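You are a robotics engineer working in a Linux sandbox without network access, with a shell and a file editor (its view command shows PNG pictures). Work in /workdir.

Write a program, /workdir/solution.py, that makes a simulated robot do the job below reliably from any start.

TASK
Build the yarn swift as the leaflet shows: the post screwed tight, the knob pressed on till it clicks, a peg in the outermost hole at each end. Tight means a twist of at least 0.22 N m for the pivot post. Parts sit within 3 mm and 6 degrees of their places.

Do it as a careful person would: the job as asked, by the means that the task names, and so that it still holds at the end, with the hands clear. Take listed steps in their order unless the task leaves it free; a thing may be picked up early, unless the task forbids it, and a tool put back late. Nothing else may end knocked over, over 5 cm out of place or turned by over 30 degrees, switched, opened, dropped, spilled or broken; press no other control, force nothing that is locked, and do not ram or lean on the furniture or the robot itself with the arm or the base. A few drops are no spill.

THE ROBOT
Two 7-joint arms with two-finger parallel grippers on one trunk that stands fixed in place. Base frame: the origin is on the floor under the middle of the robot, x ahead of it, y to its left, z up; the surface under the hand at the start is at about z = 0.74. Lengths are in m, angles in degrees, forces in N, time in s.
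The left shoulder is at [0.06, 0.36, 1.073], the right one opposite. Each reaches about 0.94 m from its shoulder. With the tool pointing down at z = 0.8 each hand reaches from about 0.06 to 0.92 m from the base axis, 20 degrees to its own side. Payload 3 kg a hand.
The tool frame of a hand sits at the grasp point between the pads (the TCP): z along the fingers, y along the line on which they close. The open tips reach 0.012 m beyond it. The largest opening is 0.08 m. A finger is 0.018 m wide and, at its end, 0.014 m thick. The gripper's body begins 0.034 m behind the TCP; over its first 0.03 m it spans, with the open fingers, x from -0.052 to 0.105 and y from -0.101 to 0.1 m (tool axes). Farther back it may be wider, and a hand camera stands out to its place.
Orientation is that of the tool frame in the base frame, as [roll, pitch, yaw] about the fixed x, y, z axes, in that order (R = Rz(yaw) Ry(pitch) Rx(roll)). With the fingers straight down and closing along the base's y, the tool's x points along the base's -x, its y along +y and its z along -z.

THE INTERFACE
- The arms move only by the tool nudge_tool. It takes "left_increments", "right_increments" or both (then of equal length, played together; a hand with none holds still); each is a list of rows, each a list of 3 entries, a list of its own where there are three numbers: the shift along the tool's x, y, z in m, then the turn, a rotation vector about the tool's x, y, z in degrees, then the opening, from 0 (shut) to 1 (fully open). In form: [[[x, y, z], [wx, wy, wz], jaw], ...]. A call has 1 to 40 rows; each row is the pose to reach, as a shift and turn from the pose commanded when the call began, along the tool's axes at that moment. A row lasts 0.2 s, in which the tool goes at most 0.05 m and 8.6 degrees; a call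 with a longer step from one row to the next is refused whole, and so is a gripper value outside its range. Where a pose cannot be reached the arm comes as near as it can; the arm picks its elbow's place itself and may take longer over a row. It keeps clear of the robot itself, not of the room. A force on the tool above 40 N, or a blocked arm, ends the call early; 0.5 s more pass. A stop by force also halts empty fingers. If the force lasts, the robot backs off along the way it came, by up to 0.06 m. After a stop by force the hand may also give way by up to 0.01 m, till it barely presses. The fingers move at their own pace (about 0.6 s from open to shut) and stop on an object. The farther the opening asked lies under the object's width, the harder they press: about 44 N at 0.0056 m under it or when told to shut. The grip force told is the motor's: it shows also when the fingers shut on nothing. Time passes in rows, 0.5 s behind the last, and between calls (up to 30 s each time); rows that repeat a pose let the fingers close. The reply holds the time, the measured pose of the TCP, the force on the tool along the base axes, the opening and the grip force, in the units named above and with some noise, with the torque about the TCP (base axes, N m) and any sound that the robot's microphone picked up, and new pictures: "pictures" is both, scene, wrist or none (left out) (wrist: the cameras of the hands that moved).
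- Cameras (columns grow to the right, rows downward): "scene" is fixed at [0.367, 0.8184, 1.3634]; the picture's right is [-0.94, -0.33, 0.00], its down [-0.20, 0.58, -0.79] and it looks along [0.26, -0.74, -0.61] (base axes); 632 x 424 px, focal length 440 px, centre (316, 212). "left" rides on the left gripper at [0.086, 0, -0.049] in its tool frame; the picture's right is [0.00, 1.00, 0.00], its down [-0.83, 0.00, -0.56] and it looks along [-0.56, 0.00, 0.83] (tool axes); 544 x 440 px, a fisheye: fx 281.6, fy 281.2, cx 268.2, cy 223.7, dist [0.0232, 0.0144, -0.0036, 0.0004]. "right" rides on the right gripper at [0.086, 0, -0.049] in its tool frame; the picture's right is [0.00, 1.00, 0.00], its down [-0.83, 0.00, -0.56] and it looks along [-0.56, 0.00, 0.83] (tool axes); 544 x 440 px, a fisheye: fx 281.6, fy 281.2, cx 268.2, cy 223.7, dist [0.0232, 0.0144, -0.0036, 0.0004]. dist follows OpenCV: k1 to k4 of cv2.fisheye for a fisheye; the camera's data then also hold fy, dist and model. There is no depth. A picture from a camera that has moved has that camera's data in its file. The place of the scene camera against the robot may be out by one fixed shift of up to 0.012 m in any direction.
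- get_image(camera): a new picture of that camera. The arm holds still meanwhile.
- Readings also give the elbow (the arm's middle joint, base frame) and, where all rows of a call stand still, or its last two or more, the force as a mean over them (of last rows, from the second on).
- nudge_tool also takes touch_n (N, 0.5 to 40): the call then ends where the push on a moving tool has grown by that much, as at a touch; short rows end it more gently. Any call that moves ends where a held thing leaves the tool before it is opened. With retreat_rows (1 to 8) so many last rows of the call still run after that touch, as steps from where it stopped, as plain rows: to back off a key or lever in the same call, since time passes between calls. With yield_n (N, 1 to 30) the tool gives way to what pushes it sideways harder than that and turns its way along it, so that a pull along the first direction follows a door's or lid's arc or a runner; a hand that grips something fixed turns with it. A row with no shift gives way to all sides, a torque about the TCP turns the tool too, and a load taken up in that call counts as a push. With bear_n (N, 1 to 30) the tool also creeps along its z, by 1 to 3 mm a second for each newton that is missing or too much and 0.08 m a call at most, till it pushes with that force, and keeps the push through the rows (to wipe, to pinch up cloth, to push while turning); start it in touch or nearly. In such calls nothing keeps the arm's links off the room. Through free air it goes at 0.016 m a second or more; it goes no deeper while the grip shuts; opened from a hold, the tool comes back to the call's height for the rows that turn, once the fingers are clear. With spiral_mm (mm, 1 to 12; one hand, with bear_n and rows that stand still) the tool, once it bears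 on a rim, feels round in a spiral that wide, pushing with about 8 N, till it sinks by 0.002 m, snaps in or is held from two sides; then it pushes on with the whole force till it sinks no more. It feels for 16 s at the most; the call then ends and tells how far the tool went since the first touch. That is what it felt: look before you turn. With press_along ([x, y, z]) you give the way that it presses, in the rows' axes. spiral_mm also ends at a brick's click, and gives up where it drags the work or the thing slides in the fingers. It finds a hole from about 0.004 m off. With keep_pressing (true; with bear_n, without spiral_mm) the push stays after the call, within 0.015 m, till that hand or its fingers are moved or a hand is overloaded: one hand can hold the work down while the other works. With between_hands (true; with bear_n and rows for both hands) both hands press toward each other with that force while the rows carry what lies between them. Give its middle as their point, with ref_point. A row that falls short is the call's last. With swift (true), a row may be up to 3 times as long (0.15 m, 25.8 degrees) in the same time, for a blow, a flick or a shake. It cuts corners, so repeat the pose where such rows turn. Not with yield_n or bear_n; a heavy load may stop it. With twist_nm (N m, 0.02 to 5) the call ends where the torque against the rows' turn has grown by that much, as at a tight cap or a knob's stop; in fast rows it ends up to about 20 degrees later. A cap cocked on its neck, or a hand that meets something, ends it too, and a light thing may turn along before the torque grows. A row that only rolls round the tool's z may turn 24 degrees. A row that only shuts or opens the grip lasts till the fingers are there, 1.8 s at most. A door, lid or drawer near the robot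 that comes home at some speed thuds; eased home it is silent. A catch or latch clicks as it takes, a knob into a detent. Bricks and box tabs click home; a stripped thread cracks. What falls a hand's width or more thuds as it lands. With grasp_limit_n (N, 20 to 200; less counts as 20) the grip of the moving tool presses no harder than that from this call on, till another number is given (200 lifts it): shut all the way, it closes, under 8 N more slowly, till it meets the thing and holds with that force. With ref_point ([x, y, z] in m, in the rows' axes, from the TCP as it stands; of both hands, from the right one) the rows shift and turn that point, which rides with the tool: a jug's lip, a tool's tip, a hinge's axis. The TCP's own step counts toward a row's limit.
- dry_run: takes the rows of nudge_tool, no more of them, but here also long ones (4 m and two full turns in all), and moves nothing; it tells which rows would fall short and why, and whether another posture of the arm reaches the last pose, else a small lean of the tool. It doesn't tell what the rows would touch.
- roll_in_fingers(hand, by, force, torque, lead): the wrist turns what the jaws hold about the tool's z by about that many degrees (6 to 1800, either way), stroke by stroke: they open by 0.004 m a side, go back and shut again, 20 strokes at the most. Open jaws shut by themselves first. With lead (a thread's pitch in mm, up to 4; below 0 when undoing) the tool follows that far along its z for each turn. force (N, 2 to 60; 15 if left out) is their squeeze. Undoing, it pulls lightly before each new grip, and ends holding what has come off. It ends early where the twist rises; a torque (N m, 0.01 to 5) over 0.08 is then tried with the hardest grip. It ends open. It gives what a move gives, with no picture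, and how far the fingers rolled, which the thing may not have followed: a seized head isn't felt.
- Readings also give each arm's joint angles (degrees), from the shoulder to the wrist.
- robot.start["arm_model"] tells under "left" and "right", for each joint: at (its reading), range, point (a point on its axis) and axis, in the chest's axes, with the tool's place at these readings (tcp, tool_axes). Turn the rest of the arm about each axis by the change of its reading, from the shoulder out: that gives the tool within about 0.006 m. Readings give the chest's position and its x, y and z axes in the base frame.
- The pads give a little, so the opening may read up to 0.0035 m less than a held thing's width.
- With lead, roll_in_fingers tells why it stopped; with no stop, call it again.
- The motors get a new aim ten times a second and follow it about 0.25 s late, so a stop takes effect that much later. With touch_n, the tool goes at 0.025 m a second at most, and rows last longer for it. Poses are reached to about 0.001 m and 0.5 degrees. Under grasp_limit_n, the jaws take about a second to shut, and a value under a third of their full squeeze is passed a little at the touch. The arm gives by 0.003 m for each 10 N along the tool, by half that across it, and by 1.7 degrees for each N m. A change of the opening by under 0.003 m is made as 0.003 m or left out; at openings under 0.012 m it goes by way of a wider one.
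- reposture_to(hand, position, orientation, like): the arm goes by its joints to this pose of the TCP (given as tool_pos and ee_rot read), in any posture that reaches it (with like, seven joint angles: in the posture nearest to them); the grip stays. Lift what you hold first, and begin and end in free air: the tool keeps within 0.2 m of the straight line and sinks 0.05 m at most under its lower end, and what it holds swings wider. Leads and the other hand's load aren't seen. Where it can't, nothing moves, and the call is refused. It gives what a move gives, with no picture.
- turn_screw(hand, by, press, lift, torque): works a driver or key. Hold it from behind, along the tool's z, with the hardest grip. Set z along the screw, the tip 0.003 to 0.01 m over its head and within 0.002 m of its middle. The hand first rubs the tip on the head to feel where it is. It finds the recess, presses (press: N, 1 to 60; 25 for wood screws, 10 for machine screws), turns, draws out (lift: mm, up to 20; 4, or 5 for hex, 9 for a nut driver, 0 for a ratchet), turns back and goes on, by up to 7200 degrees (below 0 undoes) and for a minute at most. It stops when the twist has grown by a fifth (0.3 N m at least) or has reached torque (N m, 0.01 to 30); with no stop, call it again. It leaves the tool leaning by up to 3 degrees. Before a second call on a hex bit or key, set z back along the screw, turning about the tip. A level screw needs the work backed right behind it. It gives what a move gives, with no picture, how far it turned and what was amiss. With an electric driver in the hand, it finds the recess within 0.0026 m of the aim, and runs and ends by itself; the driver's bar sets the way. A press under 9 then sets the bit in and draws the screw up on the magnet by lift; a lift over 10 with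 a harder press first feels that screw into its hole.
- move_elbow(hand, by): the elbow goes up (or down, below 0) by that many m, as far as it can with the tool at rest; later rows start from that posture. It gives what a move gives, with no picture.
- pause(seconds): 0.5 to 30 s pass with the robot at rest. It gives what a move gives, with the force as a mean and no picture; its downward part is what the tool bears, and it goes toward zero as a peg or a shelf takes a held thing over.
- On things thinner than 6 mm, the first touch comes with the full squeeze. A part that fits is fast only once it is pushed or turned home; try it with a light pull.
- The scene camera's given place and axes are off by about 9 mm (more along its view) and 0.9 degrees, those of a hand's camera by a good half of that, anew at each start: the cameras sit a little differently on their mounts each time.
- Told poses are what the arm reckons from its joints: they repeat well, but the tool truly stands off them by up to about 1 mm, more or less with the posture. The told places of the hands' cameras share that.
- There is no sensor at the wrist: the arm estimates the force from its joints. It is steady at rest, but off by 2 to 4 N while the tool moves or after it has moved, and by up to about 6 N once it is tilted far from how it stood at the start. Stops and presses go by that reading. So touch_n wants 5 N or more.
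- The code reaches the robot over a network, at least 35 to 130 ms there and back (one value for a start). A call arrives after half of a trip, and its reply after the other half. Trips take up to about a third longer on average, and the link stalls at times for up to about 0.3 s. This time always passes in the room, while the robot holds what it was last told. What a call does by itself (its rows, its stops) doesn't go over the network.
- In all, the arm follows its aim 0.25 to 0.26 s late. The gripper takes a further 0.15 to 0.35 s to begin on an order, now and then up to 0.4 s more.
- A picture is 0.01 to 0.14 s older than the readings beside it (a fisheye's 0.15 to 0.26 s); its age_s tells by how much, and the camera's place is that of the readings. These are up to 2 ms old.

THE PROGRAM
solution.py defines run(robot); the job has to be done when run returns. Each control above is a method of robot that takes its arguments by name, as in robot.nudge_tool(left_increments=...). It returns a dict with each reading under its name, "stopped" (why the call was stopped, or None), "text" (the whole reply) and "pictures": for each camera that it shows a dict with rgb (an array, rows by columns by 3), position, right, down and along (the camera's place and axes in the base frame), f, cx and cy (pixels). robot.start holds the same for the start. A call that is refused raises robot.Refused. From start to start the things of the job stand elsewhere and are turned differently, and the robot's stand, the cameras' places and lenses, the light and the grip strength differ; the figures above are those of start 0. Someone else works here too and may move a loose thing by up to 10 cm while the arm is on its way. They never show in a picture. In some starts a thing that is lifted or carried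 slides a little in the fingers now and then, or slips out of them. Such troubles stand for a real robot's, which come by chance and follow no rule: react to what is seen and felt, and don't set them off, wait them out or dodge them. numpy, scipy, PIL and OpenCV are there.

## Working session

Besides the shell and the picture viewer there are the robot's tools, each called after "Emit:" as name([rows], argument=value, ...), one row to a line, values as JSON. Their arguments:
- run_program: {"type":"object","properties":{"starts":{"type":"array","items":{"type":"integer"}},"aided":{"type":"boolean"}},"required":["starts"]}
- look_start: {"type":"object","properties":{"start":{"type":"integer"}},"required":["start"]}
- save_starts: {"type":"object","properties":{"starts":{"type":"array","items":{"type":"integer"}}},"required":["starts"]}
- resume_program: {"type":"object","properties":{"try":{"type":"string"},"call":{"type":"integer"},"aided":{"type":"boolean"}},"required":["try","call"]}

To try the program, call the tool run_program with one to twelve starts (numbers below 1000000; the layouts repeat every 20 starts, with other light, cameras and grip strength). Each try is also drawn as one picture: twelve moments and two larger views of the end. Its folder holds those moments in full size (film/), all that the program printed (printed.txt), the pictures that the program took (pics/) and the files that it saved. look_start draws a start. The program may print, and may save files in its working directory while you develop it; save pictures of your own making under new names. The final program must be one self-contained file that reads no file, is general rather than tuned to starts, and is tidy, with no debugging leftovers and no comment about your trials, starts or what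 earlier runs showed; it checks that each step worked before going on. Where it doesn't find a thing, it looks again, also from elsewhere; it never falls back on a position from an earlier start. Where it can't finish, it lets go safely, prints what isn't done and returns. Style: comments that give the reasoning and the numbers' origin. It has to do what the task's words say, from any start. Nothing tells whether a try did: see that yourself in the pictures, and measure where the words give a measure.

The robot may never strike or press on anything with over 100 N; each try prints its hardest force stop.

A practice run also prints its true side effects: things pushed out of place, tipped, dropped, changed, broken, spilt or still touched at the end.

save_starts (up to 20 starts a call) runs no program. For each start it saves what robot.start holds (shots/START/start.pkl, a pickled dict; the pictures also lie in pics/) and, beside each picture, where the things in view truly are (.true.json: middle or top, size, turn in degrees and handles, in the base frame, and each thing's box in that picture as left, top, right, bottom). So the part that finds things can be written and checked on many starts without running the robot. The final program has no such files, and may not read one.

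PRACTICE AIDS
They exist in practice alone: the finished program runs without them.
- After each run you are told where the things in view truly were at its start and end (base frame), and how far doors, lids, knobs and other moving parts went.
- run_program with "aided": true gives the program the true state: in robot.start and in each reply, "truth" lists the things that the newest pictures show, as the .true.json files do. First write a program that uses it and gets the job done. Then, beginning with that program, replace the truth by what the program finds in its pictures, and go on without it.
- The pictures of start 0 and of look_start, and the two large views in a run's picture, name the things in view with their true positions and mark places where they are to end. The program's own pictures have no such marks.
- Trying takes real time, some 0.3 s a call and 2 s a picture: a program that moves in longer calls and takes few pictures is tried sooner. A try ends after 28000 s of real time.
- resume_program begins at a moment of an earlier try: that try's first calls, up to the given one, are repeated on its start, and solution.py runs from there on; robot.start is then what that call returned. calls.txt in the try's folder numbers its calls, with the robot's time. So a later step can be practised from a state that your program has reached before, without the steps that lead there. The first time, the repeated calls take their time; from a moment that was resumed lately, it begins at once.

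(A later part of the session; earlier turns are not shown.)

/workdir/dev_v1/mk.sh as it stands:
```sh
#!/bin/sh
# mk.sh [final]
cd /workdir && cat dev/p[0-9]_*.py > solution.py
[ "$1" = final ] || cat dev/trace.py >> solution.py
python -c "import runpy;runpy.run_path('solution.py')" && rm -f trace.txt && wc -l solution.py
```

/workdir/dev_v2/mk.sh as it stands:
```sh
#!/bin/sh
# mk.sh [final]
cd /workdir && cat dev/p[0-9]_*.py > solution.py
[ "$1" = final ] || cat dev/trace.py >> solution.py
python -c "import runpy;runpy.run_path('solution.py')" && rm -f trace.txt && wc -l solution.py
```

```bash
cd /workdir; for d in runs/042_*; do echo $d $(grep TILT $d/trace.txt | sed 's/.*TILT//; s/ z.*/;/'); done; for s in 141 150; do grep -B8 -m1 TILT runs/042_start$s/trace.txt | cut -c1-200; done
```

```text
runs/042_start140 [9.5, 1.5] r 163.8; [0.0, 0.0] r 164.0; [0.0, 3.5] r 161.6; [0.0, 0.0] r 162.5;
runs/042_start141 [0.0, 0.0] r 162.2; [0.0, 0.0] r 164.4; [0.0, 0.0] r 162.4; [0.0, 0.0] r 164.0;
runs/042_start142 [0.0, 0.0] r 161.9; [0.0, 0.0] r 163.8; [0.0, 2.0] r 161.2; [0.0, 0.0] r 164.6;
runs/042_start143 [0.0, 9.5] r 165.0; [0.0, 0.0] r 162.1; [0.0, 0.0] r 164.1; [0.0, 0.0] r 163.1;
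runs/042_start144 [0.0, 0.0] r 162.2; [0.0, 0.0] r 164.2; [0.0, 0.0] r 162.2; [0.0, 0.0] r 163.2;
runs/042_start145 [0.0, 0.0] r 163.6; [0.0, 0.0] r 164.2; [0.0, 0.0] r 162.3; [0.0, 0.0] r 162.0;
runs/042_start146 [0.0, 0.0] r 162.0; [0.0, 0.0] r 163.8; [0.0, 0.0] r 162.6; [0.0, 0.0] r 164.6;
runs/042_start147 [0.0, 0.0] r 164.4; [0.0, 0.0] r 162.9; [0.0, 0.0] r 162.3; [0.0, 0.0] r 164.6;
runs/042_start148 [0.0, 0.0] r 164.2; [0.0, 0.0] r 163.7; [0.0, 0.0] r 162.5; [0.0, 0.0] r 163.0;
runs/042_start149 [0.0, 0.0] r 162.3; [0.0, 0.0] r 164.2; [0.0, 15.5] r 158.7; [0.0, 0.0] r 163.0;
runs/042_start150 [0.5, 0.0] r 163.8; [0.0, 0.0] r 163.8; [0.0, 0.0] r 162.9; [0.0, 0.0] r 161.6;
runs/042_start156 [0.0, 0.0] r 162.3; [0.0, 0.0] r 163.0; [0.0, 0.0] r 162.4; [0.0, 0.0] r 163.2;
[322 t675 c100] fit#49 pick<add [54] True PEG [ 550.6 -429.8  747.3] y-2.5 up[ 0.4 -0. ] 0.81
[324 t680 c100] reach_down err [-0.4  0.3  0.1]
[325 t682 c100] grasp peg at [ 550.7 -429.4  829.4] y-152.6 up[ 0.1 -0.2] opening 12.7 grip [-0.2  0.  82.1] y90.0 up[-0. -0.] j [-22.8  17.7  13.5 138.   -9.9  25.  -28.3]
[327 t689 c101] hop right [702.3  92.5 950.9] j [ 23.6  57.   23.1  51.  -19.8  75.1  18.3]
[328 t689 c101] fit#50 check_grip<g [55] True PEG [702.8  92.7 869.9] y113.7 up[-1.2 -0.3] 0.98
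[328 t689 c101] check_grip opening 12.7 grip [-0.6 -0.2 81. ] y90.0 up[1.2 0.3]
[328 t689 c102] fit#51 track_arms<track [55] True POST [605.7 -40.  763. ] y52.8 up[-0.   0.1] 0.00 0.00 1.00 1.00 0.00
[333 t698 c102] sink short 0.6 lag 0.6 err [-0.2  0.6] [703.2  90.2 912.6] y113.2 up[-0.5  1.3] j [ 28.1  56.5  12.1  55.3  -9.4  68.6 105.1] F [0.8 0.4 2. ]
[334 t698 c102] TILT [0.0, 0.0] r 162.2 z 0.887
[321 t715 c127] fit#49 pick<add [54] True PEG [ 635.8 -375.7  746.4] y-2.4 up[-0.1  1.1] 0.77
[323 t721 c127] reach_down err [0.9 0.2 0. ]
[324 t722 c127] grasp peg at [ 636.5 -374.   828.4] y-92.1 up[ 1.4 32.8] opening 12.9 grip [47.2  0.  67.1] y90.0 up[-32.9  -0. ] j [ -11.9   30.5    3.1  115.5   46.3   49.2 -132.6]
[326 t730 c128] hop right [835.5  30.8 950. ] j [ 39.8  56.2 -19.5  65.2  23.2  26.5  -7.8]
[327 t730 c128] fit#50 check_grip<g [55] True PEG [837.   31.  868.9] y113.8 up[-0.1  0.1] 0.93
[327 t730 c128] check_grip opening 12.9 grip [45.3 -0.1 67.3] y90.1 up[-32.8  -0.1]
[327 t730 c128] fit#51 track_arms<track [55] True POST [673.5   5.2 762.8] y8.5 up[0.2 0. ] 0.00 0.00 1.00 0.00 0.00
[332 t736 c129] sink short -0.2 lag -0.2 err [ 0.7 -0.1] [834.2  29.5 911.9] y-156.0 up[30.1 13.1] j [ 39.1  59.1 -18.1  65.3  23.6  23.5  -8.4] F [ 0.9 -0.3  1.9]
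[333 t736 c129] TILT [0.5, 0.0] r 163.8 z 0.886
```

```bash
cd /workdir && grep -B9 -A14 "TILT \[0.0, 15.5" runs/042_start149/trace.txt | cut -c1-200; echo; grep -B7 "TILT \[9.5" runs/042_start140/trace.txt | cut -c1-200; echo;  grep -B7 "TILT \[0.0, 9.5" runs/042_start143/trace.txt | cut -c1-200
```

```text
[373 t766 c120] check_grip opening 13.0 grip [ 0.  -0.3 80.1] y90.0 up[ 0.8 -0. ]
[373 t766 c120] fit#61 track_arms<track [61] True POST [478.2 105.1 763.2] y77.3 up[-0.1 -0.1] 1.00 0.07 0.99 0.85 0.00 0.96 0.00
[378 t772 c121] sink short 2.0 lag 2.0 err [-0.1  0.5] [320.1 141.  913.1] y152.5 up[-0.9  0.6] j [ 24.1  19.5  38.8 123.5 -16.5  42.2 101.1] F [-0.8 -1.4  2.1]
[380 t776 c121] hop right [320.2 140.5 948.3] j [ 22.7  15.1  40.6 122.9 -12.6  46.   98.6]
[381 t776 c121] fit#62 check_grip<g [62] True PEG [319.4 140.7 868.2] y62.5 up[-1.   0.3] 0.97
[381 t776 c121] check_grip opening 12.8 grip [-0.2 -0.5 80.1] y90.0 up[1.7 0. ]
[381 t776 c121] fit#63 track_arms<track [62] True POST [478.2 105.1 763.2] y77.3 up[-0.2 -0.1] 1.00 0.13 0.99 0.85 0.00 0.97 0.00
[386 t782 c122] nudge_tool ['heard: pop'] None
[386 t782 c122] sink short 0.0 lag 0.0 err [0.4 0.2] [323.4 140.  911.1] y152.1 up[-1.8  0.6] j [ 24.2  19.9  38.3 123.2 -15.3  42.4 100.1] F [ 2.1 -0.9 -0.3]
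[387 t782 c122] TILT [0.0, 15.5] r 158.7 z 0.886
[388 t784 c122] nudge_tool ['heard: snap'] None
[390 t786 c122] fit#64 track_arms<track [63] True POST [478.2 105.  763.1] y76.7 up[-0.1 -0. ] 1.00 0.00 0.98 0.76 0.67 0.96 0.00
[390 t786 c122] fit#65 sits<g [63] 1.0 PEG [319.2 141.7 827.2] y77.0 up[-0.7  0.3] 1.00
[390 t786 c122] sits peg True goal [319.3 141.7 827. ] y77.0 up[0. 0.]
[390 t786 c124] choose_grip peg cost 0.1 right [ 0.  0. 82.] y165.0 up[0. 0.] use 0
[390 t786 c125] choose_grip peg cost 0.1 right [ 0.  0. 82.] y165.0 up[0. 0.] use 0
[391 t793 c125] hop right [ 584.3 -226.2  888.7] j [ -6.5  15.8  20.5 129.   -9.3  36.4  42.2]
[392 t793 c125] fit#66 pick<add [64] True PEG [ 583.4 -226.5  746.5] y-6.4 up[ 0.3 -0.1] 0.84
[394 t798 c125] reach_down err [-0.1 -0.4  0.6]
[395 t800 c125] grasp peg at [ 583.8 -227.   829.2] y158.7 up[ 0.1 -0. ] opening 13.0 grip [ 0.3 -0.  82.7] y90.0 up[-0.1  0. ] j [ -4.   23.5  17.2 128.9 -14.   29.3  45.4]
[397 t806 c126] hop right [440.9 -53.8 950.8] j [  6.6   0.1  32.1 138.1   0.   41.8  66.7]
[398 t806 c126] fit#67 check_grip<g [65] True PEG [441.1 -54.4 868.5] y62.1 up[-0.4  0.3] 0.95
[398 t806 c126] check_grip opening 13.0 grip [-0.4 -0.6 82.3] y90.0 up[0.5 0.1]
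[398 t806 c127] fit#68 track_arms<track [65] True POST [478.1 105.  762.9] y77.2 up[-0.  -0.1] 0.97 0.27 0.96 0.97 1.00 0.00 1.00 0.00

[327 t718 c124] reach_down err [ 0.4 -0.3  0.6]
[328 t719 c124] grasp peg at [ 639.3 -333.6  829.7] y-123.6 up[13.3 20.1] opening 12.7 grip [34.8  0.  74.8] y90.0 up[-24.1  -0. ] j [-10.9  26.3  13.2 125.9  47.2  20.2 -99.7]
[330 t727 c125] hop right [704.2 201.2 951. ] j [42.2 54.3 -1.8 61.   0.6 39.7  2.4]
[331 t727 c125] fit#50 check_grip<g [55] True PEG [704.1 201.6 869. ] y128.8 up[-0.5 -0.4] 0.87
[331 t727 c125] check_grip opening 12.7 grip [34.5  0.1 74.4] y89.9 up[-23.6   0.2]
[331 t727 c125] fit#51 track_arms<track [55] True POST [644.8  48.5 762.8] y67.9 up[0.1 0.2] 0.00 0.00 1.00 0.00 0.00
[336 t734 c126] sink short 1.9 lag 1.9 err [0.  0.4] [706.5 200.6 914.9] y-141.9 up[18.4 15.1] j [42.  57.8 -1.6 59.8  0.7 38.   2.8] F [0.9 1.  3.8]
[337 t734 c126] TILT [9.5, 1.5] r 163.8 z 0.888

[340 t718 c113] fit#52 track_arms<track [61] True POST [523.8 -94.2 763.2] y-88.6 up[0.  0.2] 0.00 0.00 1.00 1.00 0.00
[345 t725 c114] sink short 2.4 lag 2.4 err [ 0.4 -0.4] [686.9 -91.6 914.8] y151.6 up[-0.9  1.1] j [12.6 33.7 12.1 94.8 -6.6 52.7 55.2] F [ 2.9 -0.9  2.1]
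[347 t729 c115] hop right [686.7 -91.1 949.5] j [12.5 31.1 12.4 93.3 -5.8 56.9 54.8]
[348 t729 c115] fit#53 check_grip<g [62] True PEG [686.7 -89.  867.7] y61.6 up[-0.4  0.2] 0.96
[348 t729 c115] check_grip opening 12.9 grip [-1.3  1.3 81.8] y90.0 up[2.  0.3]
[348 t729 c115] fit#54 track_arms<track [62] True POST [523.9 -94.  763.2] y-88.4 up[0.1 0.2] 0.00 0.00 1.00 1.00 0.00
[353 t736 c116] sink short 1.4 lag 1.4 err [-0.4  0.1] [689.1 -91.1 914.1] y151.6 up[-1.6  1.5] j [12.6 34.4 12.  93.6 -5.8 53.6 54.5] F [-0.4 -0.5  0.9]
[354 t736 c116] TILT [0.0, 9.5] r 165.0 z 0.888
```

```bash
cd /workdir; wc -l dev/p*.py; cat dev/mk.sh
```

```text
  100 dev/p1_geom.py
  214 dev/p2_shapes.py
  230 dev/p3_fit.py
  143 dev/p4_find.py
  173 dev/p5_arm.py
  400 dev/p6_bench.py
  481 dev/p7_job.py
   14 dev/pics.py
 1755 total
#!/bin/sh
# mk.sh [final | extra.py]
cd /workdir && cat dev/p[0-9]_*.py > solution.py
[ "$1" = final ] || cat dev/trace.py $1 >> solution.py
python -c "import runpy;runpy.run_path('solution.py')" && rm -f trace.txt && wc -l solution.py
```

```bash
cd /workdir; cat dev/p7_job.py
```

```text
# ----------------------------------------------------------------------------- the swift

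FOOT_TOP = TABLE_Z + RUBBER_FEET + STUD_BAR.height
PITCH = 1.25 * MM          # an M8 thread
THREAD = 4 * PITCH         # the post stands this high on the stud before it is turned
AXLE = 8 * MM
TIGHT = 0.22               # N m, as the task says
DRAG = 0.15                # N m: the friction of a post that is pressed down and still runs free
BEGUN, SEATED, TIGHTENED = 1, 2, 3
STROKE, SHORT_STROKE = 150, 30       # degrees that the wrist can turn at a time with the hand upright, and leaning
RESTS = {STUD_BAR: 23 * MM, CROSS_FOOT: 23 * MM, LOWER_ARM: 31 * MM, UPPER_ARM: 31 * MM,       # over the table, as laid out
         POST: 5 * MM, COLLAR: 5 * MM, KNOB: 5 * MM, PEG: 7 * MM}
SPINNING = LOWER_ARM, UPPER_ARM, PEG
# Where each part sits, counted from the top of the foot, and how far above that it first meets the stud, axle or hole.
SEATS = {STUD_BAR: flat((0, 0, 0)), CROSS_FOOT: flat((0, 0, 0), 90), POST: flat(THREAD * Z), COLLAR: flat(50 * MM * Z),
         LOWER_ARM: flat(80 * MM * Z), UPPER_ARM: flat(80 * MM * Z, 90), KNOB: flat(81.5 * MM * Z)}
PEG_SEATS = [flat(ARM_HOLES[-1] * level(yaw) + 64 * MM * Z) for yaw in (0, 90, 180, 270)]
ENTRY = {CROSS_FOOT: 24 * MM, POST: 14 * MM - THREAD, COLLAR: 44 * MM, LOWER_ARM: 32 * MM, UPPER_ARM: 23 * MM,
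         KNOB: 12.5 * MM, PEG: 16 * MM}


class Builder(Bench):
    def __init__(self, robot):
        self.stud_bar, self.cross_foot = Part(STUD_BAR, name="studded bar"), Part(CROSS_FOOT, name="cross foot")
        self.lower_arm, self.upper_arm = Part(LOWER_ARM, name="lower arm"), Part(UPPER_ARM, name="upper arm")
        self.post, self.collar, self.knob = Part(POST, name="post"), Part(COLLAR, name="collar"), Part(KNOB, name="knob")
        self.pegs = [Part(PEG, name="peg") for _ in PEG_SEATS]
        self.leaflet = Part(LEAFLET)
        super().__init__(robot, [self.stud_bar, self.cross_foot, self.upper_arm, self.lower_arm, self.knob, self.post,
                                 self.collar, Part(PEG_TRAY), *self.pegs, Part(ARM_TRAY), self.leaflet])
        self.built = {}        # the parts that are in place, with their seats
        self.centre, self.foot_yaw, self.arm_yaw = None, 0.0, 0.0
        self.screwing = 0      # how far the post has got: see BEGUN
        self.approved = False  # whether the finished swift has been looked over

    # ---- knowing where things are

    def place(self, shape, seat):
        return flat(self.centre, self.arm_yaw if shape in SPINNING else self.foot_yaw) @ seat

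    def arrange(self, centre):
        """Stands the model of what is built upright at that point."""
        self.centre = np.array([centre[0], centre[1], FOOT_TOP])
        if self.lower_arm not in self.built:
            self.arm_yaw = self.foot_yaw
        for part, seat in self.built.items():
            part.pose = self.place(part.shape, seat)

    def track_foot(self, views, moves=(Pose(),)):
        foot = [part for part in self.built if part.shape not in SPINNING]
        if not best_fit(foot, moves, views, STANDING, self.present(), frame=Pose(self.centre)):
            raise Setback("the foot is not where it was")
        self.foot_yaw = heading(self.stud_bar.pose.R[:, 0])
        self.arrange(self.stud_bar.pose.p)

    def track_arms(self, views, yaws=(0,)):
        top = [part for part in self.built if part.shape not in (STUD_BAR, CROSS_FOOT)]
        moves = [Pose().turned(turn(yaw * Z), self.centre) for yaw in yaws]
        if not best_fit(top, moves, views, (2, 2, 0.3, 0.2, 0.2, 4), self.present(), frame=Pose(self.lower_arm.pose.p)):
            raise Setback("the arms are not where they were")
        self.arm_yaw = heading(self.lower_arm.pose.R[:, 0])
        self.arrange(self.lower_arm.pose.p)

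    def track(self, views):
        """Brings up to date what the next part goes on: the foot stands loose, and the arms spin."""
        if self.lower_arm in self.built:
            self.track_arms(views, (0, 4, -4))
        else:
            self.track_foot(views)

    def overview(self, attempt):
        """Views of the whole table; each new attempt takes them from other places and directions."""
        views, (nearer, yaw) = [], ((0, 0), (0.02, 25), (0.04, -25))[attempt % 3]
        for arm in self.arms:
            arm.width = FULL_OPENING
            for x, y in (0.72, 0.06), (0.45, 0.22), (0.72, 0.42), (0.46, 0.56):
                self.travel(arm, Pose([x - nearer, arm.sign * y, OVERVIEW_Z], tool_axes(yaw, -12)))
                views.append(arm.view())
        return views

    def identify(self, views, afresh=True):
        """Finds everything; unless `afresh`, only what is no longer where it was."""
        search = Search(views)
        self.table = cv2.distanceTransform(search.table, cv2.DIST_L2, 5) * CELL
        self.leaflet.pose = next((pose for _, pose in search.candidates(LEAFLET_FOOT, attitudes([0], range(-60, 61, 3)), 1)),
                                 None)
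        if self.cross_foot in self.built:
            self.find_swift(search)
        else:
            self.built = {}        # till they are joined, the two foot bars have to be told apart again
        lost = {thing: thing.pose for thing in self.things if thing not in self.built and thing is not self.leaflet}
        for thing in lost:
            thing.pose = None

        def still_there(thing):
            trial = thing.at(lost[thing])
            return trial.pose if trial.pose and settle(trial, views, search.known) and trial.support > CLEAR else None

        # A part that is stuck half way on is in no pose that the search knows, so its last pose is tried in any case.
        for way in (search.find, still_there) if afresh else (still_there, search.find):
            for thing in [thing for thing in lost if not thing.pose]:
                thing.pose = way(thing)
                if thing.pose:
                    search.know(thing)
        for twins in (self.stud_bar, self.cross_foot), (self.lower_arm, self.upper_arm):
            if views[0].camera.calibrated and all(part in lost and part.pose for part in twins):
                search.tell_apart(*twins)

    def find_swift(self, search):
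        """Finds what is built, and strikes off what sat loosely on top and is gone."""
        # A cross looks much the same after a quarter turn, so the least turn is taken.
        places = [flat(pose.p, self.foot_yaw + wrap(heading(pose.R[:, 0]) - self.foot_yaw, 90)).at_height(FOOT_TOP)
                  for _, pose in search.candidates(STUD_BAR, LAID_OUT[STUD_BAR], 3)]
        with suppress(Setback):
            self.track_foot(search.views, [Pose()] + [place @ self.stud_bar.pose.inverse() for place in places])
        if min(self.stud_bar.support, self.cross_foot.support) < SEEN:
            if self.screwing:
                raise Setback("the foot was not found")
            self.built = {}
        if self.lower_arm in self.built:
            with suppress(Setback):
                self.track_arms(search.views, sorted(range(-180, 180, 6), key=abs))
        for part in [part for part in self.built if part.shape is not PEG][-1:] + self.pegs:
            if part in self.built and part.support < SEEN and not self.is_fast(part):
                del self.built[part]
        for part in self.built:
            search.know(part)

    def survey(self, attempt):
        """Every second attempt distrusts what was known."""
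        views = self.overview(attempt)
        self.identify(views, afresh=attempt % 2 == 0)
        if not views[0].camera.calibrated:
            self.calibrate(views)

    def calibrate(self, views):
        """A camera may sit a centimetre off its stated place. Views of the same parts from several sides show how."""
        def found():
            parts = [part for part in self.present() if part.shape in RESTS]
            if len(parts) < 7:       # of eleven
                for arm in self.arms:
                    arm.camera = Camera()
                raise Setback("too few of the parts were found")
            return parts

        for arm in self.arms:
            for y in 0, 0.35:
                target = min((part.pose.p for part in found()), key=lambda p: np.hypot(p[0] - 0.5, p[1] - arm.sign * y))
                views += self.look(arm, target, [60 * arm.sign], 65) + self.look(arm, target, [0], 52, 0.16)
                views += self.look(arm, target, [-70 * arm.sign])
        for reaches in (14, 14, 10, 6, 4, 3), (5, 4, 3, 2.5):
            for arm in self.arms:
                fit(found(), [view for view in views if view.camera is arm.camera], LOOSE, reaches=reaches, camera=arm.camera)
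                # The views fix the camera's height least well; the things' known heights over the table do that.
                best = sorted(found(), key=lambda part: -part.support)[:7]
                too_high = np.median([part.pose.p[2] - TABLE_Z - RESTS[part.shape] for part in best])
                arm.camera.mount = arm.camera.mount.shifted(np.clip(too_high, -0.01, 0.01) * FINGERS_IN_CAMERA)
                arm.camera.calibrated = True
            self.identify(views)

    def need(self, *parts):
        for part in parts:
            if not part.pose:
                raise Setback(f"the {part.name} was not found")

    # ---- the steps

    def suits(self, site):
        """Whether the swift can be built there: in easy reach of both hands, and with room for feet, arms and fingers."""
        reach = max(arm.distance(site.p) for arm in self.arms)
        feet = variants(STUD_BAR, site)[:1] + [site @ SEATS[CROSS_FOOT]]
        cloud = self.cloud(self.stud_bar, self.cross_foot, self.post)
        return (reach < 0.72        # a leaning hand reaches 0.885 m, and the farthest peg is 0.163 m beyond the post
                and all(self.on_table(foot(STUD_BAR.skin[::7]), 0.01) and gap(CROSS_FOOT.boxes, foot, cloud) > 0.012
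                        and gap(LOWER_ARM.boxes, foot @ SEATS[LOWER_ARM], cloud) > 0.025 for foot in feet))

    def make_foot(self):
        self.need(self.stud_bar, self.cross_foot)
        bar = self.stud_bar
        crossed = np.linalg.norm(bar.pose.p - self.cross_foot.pose.p) < 0.03
        if not crossed and not self.suits(flat(bar.pose.p, heading(bar.pose.R[:, 0]))):
            site = next((spot for spot in self.free_spots(bar)
                         if all(self.suits(spot.shifted(4 * MM * d)) for d in (X, -X, Y, -Y))), None)
            if site:
                self.set_down(self.pick(bar, site), [site])
        self.built = {bar: SEATS[STUD_BAR]}
        self.foot_yaw = heading(bar.pose.R[:, 0])
        self.arrange(bar.pose.p)
        self.add(self.cross_foot)

    def sits(self, part, seat, views):
        """Whether the views show the part in its seat, well within the 3 mm and 6 degrees allowed."""
        self.track(views)
        goal = self.place(part.shape, seat)
        seen = part.at(goal)
        fit([seen], views, (2, 2, 2, 3, 3, 3), self.present(part))
        off = goal.inverse() @ seen.pose
        return seen.support > 0.6 and np.linalg.norm(off.p) < 2.5 * MM and angle_between(off.R[:, 2], Z) < 4.5

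    def confirm(self, arm, part, seat, views=()):
        """The same, with a close look from two sides where the views leave a doubt."""
        with suppress(Setback):
            if views and self.sits(part, seat, views):
                return True
        return self.sits(part, seat, self.look(arm, self.place(part.shape, seat).p, (-45, 45), 45))

    def add(self, part, seat=None):
        """Puts a part in its seat, unless it is there already, and checks that it sits."""
        seat = seat or SEATS[part.shape]
        self.need(part)
        goal = self.place(part.shape, seat)
        if not (np.linalg.norm(part.pose.p - goal.p) < 6 * MM and self.confirm(self.nearest_arm(goal.p), part, seat)):
            try:
                arm = self.pick(part, goal)
            except NoRoom:
                self.uncover(part)
                raise
            if part is self.knob:
                self.sounds.clear()
            self.insert(arm, seat)
            self.let_go(arm)
            if not self.confirm(arm, part, seat, [arm.view()]):
                raise Setback(f"the {part.name} does not sit")
        self.built[part] = seat
        self.arrange(self.centre)

    def free_holes(self):
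        return [seat for seat in PEG_SEATS if seat not in self.built.values()]

    def uncover(self, part):
        """Spins the arms till a part that fell under them lies midway between two. The open fingers lead an empty end round."""
        offset = part.pose(part.shape.height / 2 * Z) - self.centre
        least = wrap(heading(offset) - self.arm_yaw - 45, 90)
        # An arm's length and half the hand's width make 0.3 m; farther out, it is not the arms that are in the way.
        if self.upper_arm not in self.built or np.linalg.norm(offset) > 0.3 or abs(least) < 5:
            return
        cloud, width, options = self.cloud(*self.built), LOWER_ARM.width + 2 * FINGER_ROOM, []
        for angle in least, least - np.copysign(90, least):
            spins = [Pose().turned(turn(by * Z), self.centre) for by in np.linspace(0, angle, 25)]
            if min(gap(bar.shape.boxes, spin @ bar.pose, cloud) for spin in spins
                   for bar in (self.lower_arm, self.upper_arm)) < 0.012:
                continue
            for arm, seat, yaw in product(self.arms, self.free_holes(), (0, 180)):
                way = [spin @ self.place(PEG, seat) @ Pose(ENTRY[PEG] * Z, tool_axes(heading(seat.p) + yaw)) for spin in spins]
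                options.append((max(strain(arm, tool, width, cloud) for tool in way[::4]) + abs(angle) / 45, angle, arm, way))
        cost, angle, arm, way = min(options, key=lambda option: option[0], default=[np.inf] * 4)
        if cost < np.inf:
            arm.width = width
            self.travel(arm, way[0].raised(HOVER))
            self.reach_down(arm, way[0])
            arm.move(*way)
            self.arm_yaw += angle
            self.arrange(self.centre)
            self.let_go(arm)

    def line_up(self, arm, seat, above, aside=0.0):
        """Holds the part over its seat and looks at both, so that the camera's errors cancel. Gives the hand's final pose."""
        def hand():
            tool = self.hand_for(arm, self.place(arm.held.shape, seat))
            if not tool:
                raise Setback(f"the {arm.held.name} cannot be put on as it is held")
            return tool

        tool = hand()
        self.travel(arm, tool.raised(ENTRY[arm.held.shape] + above).shifted(aside * tool.R[:, 1]))
        view = arm.view()
        self.check_grip(arm, view)
        self.track([view])
        return hand()

    def insert(self, arm, seat):
        part, entry = arm.held, ENTRY[arm.held.shape]
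        for feel in 0 * X, X, -X, Y, -Y:        # the chamfers catch 2.5 mm; if the part does not go on, try that much aside
            tool = self.line_up(arm, seat, 0.025, 0.04 if part.shape in BARS else 0)      # a bar hides what is under it
            tool = tool.shifted(2 * MM * feel)
            arm.move(tool.at_height(max(arm.aim.p[2], tool.p[2] + entry + 0.02)), tool.raised(entry + 3 * MM), step=0.012)
            if part.shape is PEG:      # a push on an arm's end levers the knob off, so the peg falls its last 4 mm
                home = self.sink(arm, tool.raised(4 * MM), give=1.5 * MM) < 2 * MM
            else:
                home = self.sink(arm, tool.raised(-MM)) < 5 * MM
            if home:
                return
            arm.move(tool.raised(entry + 0.02), step=6 * MM)
        raise Setback(f"the {part.name} would not go on")

    def post_hand(self, height, lean, sweep, *touched):
        """The arm and pose (from the post's foot) with the least strain all through a clockwise turn by `sweep`."""
        cloud, foot = self.cloud(self.post, *touched), flat(self.post.pose.p)
        yaws = range(-180, 180, 15)
        options = []
        for arm in self.arms:
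            strains = [strain(arm, foot @ Pose(height * Z, tool_axes(yaw, lean)), POST.width + 2 * FINGER_ROOM, cloud)
                       for yaw in yaws]
            options += [(max(strains[i - k] for k in range(sweep // 15 + 1)), arm, yaw) for i, yaw in enumerate(yaws)]
        cost, arm, yaw = min(options, key=lambda option: option[0])
        if cost == np.inf:
            raise Setback("no hand can get at the post")
        return arm, Pose(height * Z, tool_axes(yaw, lean))

    def reach_post(self, arm, grip, width):
        arm.width = width + 2 * FINGER_ROOM
        self.travel(arm, grip.shifted(self.post.pose.p + HOVER * Z))
        self.track([arm.view()])
        self.reach_down(arm, grip.shifted(self.post.pose.p))

    def post_rise(self, arm):
        """How high the post stands over the foot, seen from low down."""
        views = self.look(arm, self.centre + 0.03 * Z, (-40, 40), 35, 0.2)
        self.track_foot(views)
        fit([self.stud_bar, self.cross_foot], views, (1, 1, 2, 0.3, 0.3, 1), self.present(), frame=Pose(self.centre))
        if fit([self.post], views, (1, 1, 4, 1, 1, 1), self.present()) < SEEN:
            raise Setback("the post does not show on the foot")
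        rise = self.post.pose.p[2] - self.stud_bar.pose.p[2]
        self.built[self.post] = flat(np.clip(rise, 0, THREAD) * Z)
        self.arrange(self.centre)
        return rise

    def hold_post(self, arm, thickness, press):
        """Grips the post and bears down on it, about 2 N for each mm, as the loose foot would spin with it otherwise."""
        arm.jaws(0)
        if abs(arm.opening - thickness) > 4 * MM:
            raise Setback("the fingers missed the post")
        arm.follow([arm.aim.raised(-press * share) for share in (1 / 3, 2 / 3, 1)])

    def turn_post(self, arm, sweep, rows):
        """Clockwise, as seen from above."""
        stopped = arm.follow([arm.aim.turned(turn(-sweep * (k + 1) / rows * Z), arm.aim.p) for k in range(rows)])
        if stopped:
            raise Setback(f"the {arm.side} hand was stopped ({stopped})")

    def run_post_down(self):
        """Spins the post down by its axle, which slips in the fingers once it is seated: a stroke too many does no harm."""
        for _ in range(3):
            arm, grip = self.post_hand(70 * MM, 0, STROKE)
            self.reach_post(arm, grip, AXLE)
            start = arm.aim
            for _ in range(int(self.built[self.post].p[2] / PITCH * 360 / STROKE) + 3):
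                arm.move(start)
                self.hold_post(arm, AXLE, 4.5 * MM)
                self.screwing = BEGUN
                self.turn_post(arm, STROKE, 20)
                self.release(arm)
            self.let_go(arm)
            if self.post_rise(arm) < 0.9 * MM:
                self.screwing = SEATED
                return
        raise Setback("the post does not go down")

    def wrench(self, arm, press):
        """One short stroke at the post's wood, which ends early at twice the twist asked for. Tells whether it is tight."""
        self.hold_post(arm, POST.width, press)
        twists = [0.0] * 8       # a single reading scatters by 0.08 N m, so means are taken
        for _ in range(15):
            self.turn_post(arm, SHORT_STROKE / 15, 2)
            twists.append(arm.wind_up - DRAG)
            if np.mean(twists[-3:]) > 2 * TIGHT:
                break
        self.release(arm)
        return np.mean(twists[-3:]) > 2 * TIGHT or np.mean(twists[-8:]) > TIGHT       # a weak grip slips before the end

    def tighten_post(self):
        """The thin axle would slip in the fingers, so a leaning hand takes the wood."""
        for stroke in range(14):       # a little over a turn
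            arm, grip = self.post_hand(32 * MM, -45, SHORT_STROKE)
            self.reach_post(arm, grip, POST.width)
            tight = self.wrench(arm, min(7 + stroke / 2, 9) * MM)
            self.let_go(arm)
            if tight:
                if self.post_rise(arm) > 1.5 * MM:
                    raise Setback("the post is tight but not down")
                self.screwing, self.built[self.post] = TIGHTENED, flat((0, 0, 0))
                return self.arrange(self.centre)
        raise Setback("the post does not get tight")

    def press_knob(self):
        """With the shut fingertips, under which the knob can stand straight; between the pads it would swivel and jam."""
        arm, touch = self.post_hand(SEATS[KNOB].p[2] + KNOB.height + TIP, 0, 0, self.knob)
        self.travel(arm, touch.shifted(self.centre + 0.04 * Z))
        if not self.sits(self.knob, SEATS[KNOB], [arm.view()]):
            raise Setback("the knob is not on the axle")
        arm.jaws(0)
        arm.move(touch.shifted(self.centre + 4 * MM * Z), step=8 * MM)
        before = arm.force
        while (not self.is_fast(self.knob) and np.linalg.norm(arm.force - before) < 31
               and arm.aim.p[2] > FOOT_TOP + touch.p[2] - 0.02):
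            arm.follow([arm.aim.raised(-2 * MM)] * 2)       # about 5 N a step; push fits take up to 25 N, and 40 N stop the arm
        arm.move(arm.aim.raised(HOVER), step=8 * MM)
        if not self.is_fast(self.knob):
            raise Setback("the knob did not click")

    def is_fast(self, part):
        """Only the post and the knob are ever held on. The knob snaps as it goes on and pops as it comes off."""
        heard = " ".join(self.sounds)
        return part is self.post and self.screwing >= BEGUN or part is self.knob and heard.rfind("snap") > heard.rfind("pop")

    def add_peg(self):
        """The farthest free hole first, so that the hand need not reach over pegs."""
        loose = [peg for peg in self.pegs if peg not in self.built and peg.pose]
        if not loose:
            raise Setback("no loose peg was found")
        free = self.free_holes()
        for peg, seat in product(loose, free):
            if np.linalg.norm(peg.pose.p - self.place(PEG, seat).p) < 0.025:       # left there by the last attempt
                return self.add(peg, seat)
        seat = max(free, key=lambda seat: self.nearest_arm(loose[0].pose.p).distance(self.place(PEG, seat).p))
        return self.add(min(loose, key=lambda peg: self.choose_grip(peg, self.place(PEG, seat))[0]), seat)

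    def look_over(self):
        """What sits loosely may have been disturbed since it was put on."""
        views = self.look(self.nearest_arm(self.centre), self.knob.pose.p, (-50, 50), 50, 0.3)
        for part in [self.knob] + self.pegs:
            if not self.confirm(self.nearest_arm(part.pose.p), part, self.built[part], views):
                if not self.is_fast(part):
                    del self.built[part]
                raise Setback(f"the {part.name} does not sit")
        self.approved = True

    # ---- the job

    def steps_left(self):
        """The leaflet's steps in their order, without those that are done."""
        steps = [("crossing the foot bars", self.make_foot, self.cross_foot in self.built),
                 ("standing the post on the stud", partial(self.add, self.post), self.post in self.built),
                 ("screwing the post down", self.run_post_down, self.screwing >= SEATED),
                 ("tightening the post", self.tighten_post, self.screwing >= TIGHTENED)]
        steps += [(f"putting on the {part.name}", partial(self.add, part), part in self.built)
                  for part in (self.collar, self.lower_arm, self.upper_arm, self.knob)]
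        steps += [("pressing the knob on", self.press_knob, self.is_fast(self.knob))]
        steps += [("putting in a peg", self.add_peg, peg in self.built) for peg in self.pegs]
        steps += [("looking the swift over", self.look_over, self.approved)]
        return [(name, step) for name, step, done in steps if not done]

    def free_hands(self):
        """After a setback: puts down what is still held and backs off."""
        for arm in self.arms:
            low = arm.aim.p[2] < OVERVIEW_Z - HOVER
            if arm.held:
                arm.jaws(0)
            if arm.held and arm.opening > 2 * MM:
                if low:
                    arm.move(arm.aim.raised(0.05), step=0.01)
                else:
                    self.travel(arm, Pose(MEETING, DOWN))
                self.set_aside(arm)
            elif low:
                with suppress(Setback):      # at the end of its reach the hand cannot go straight up all the way
                    self.let_go(arm)
            arm.held = None

    def build(self):
        """After each setback it looks at the whole table again. It gives up after six in a row, or twenty in all."""
        in_a_row = in_all = 0
        while self.steps_left() and in_a_row < 6 and in_all < 20:
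            name = self.steps_left()[0][0]
            try:
                if in_a_row or self.table is None:
                    self.free_hands()
                    self.survey(in_a_row)
                name, step = self.steps_left()[0]
                step()
                in_a_row = 0
            except (Setback, self.robot.Refused) as trouble:
                print(f"{name}: {trouble}")
                in_a_row, in_all = in_a_row + 1, in_all + 1
                for arm in self.arms:
                    arm.setbacks.append(arm.pose)


def run(robot):
    builder = Builder(robot)
    builder.build()
    undone = [name for name, _ in builder.steps_left()]
    try:
        builder.free_hands()
        for arm in builder.arms:
            builder.park(arm)
    except (Setback, robot.Refused) as trouble:
        print(f"clearing the hands: {trouble}")
    print("Not done: " + "; ".join(undone) if undone else "The swift is built.")
```

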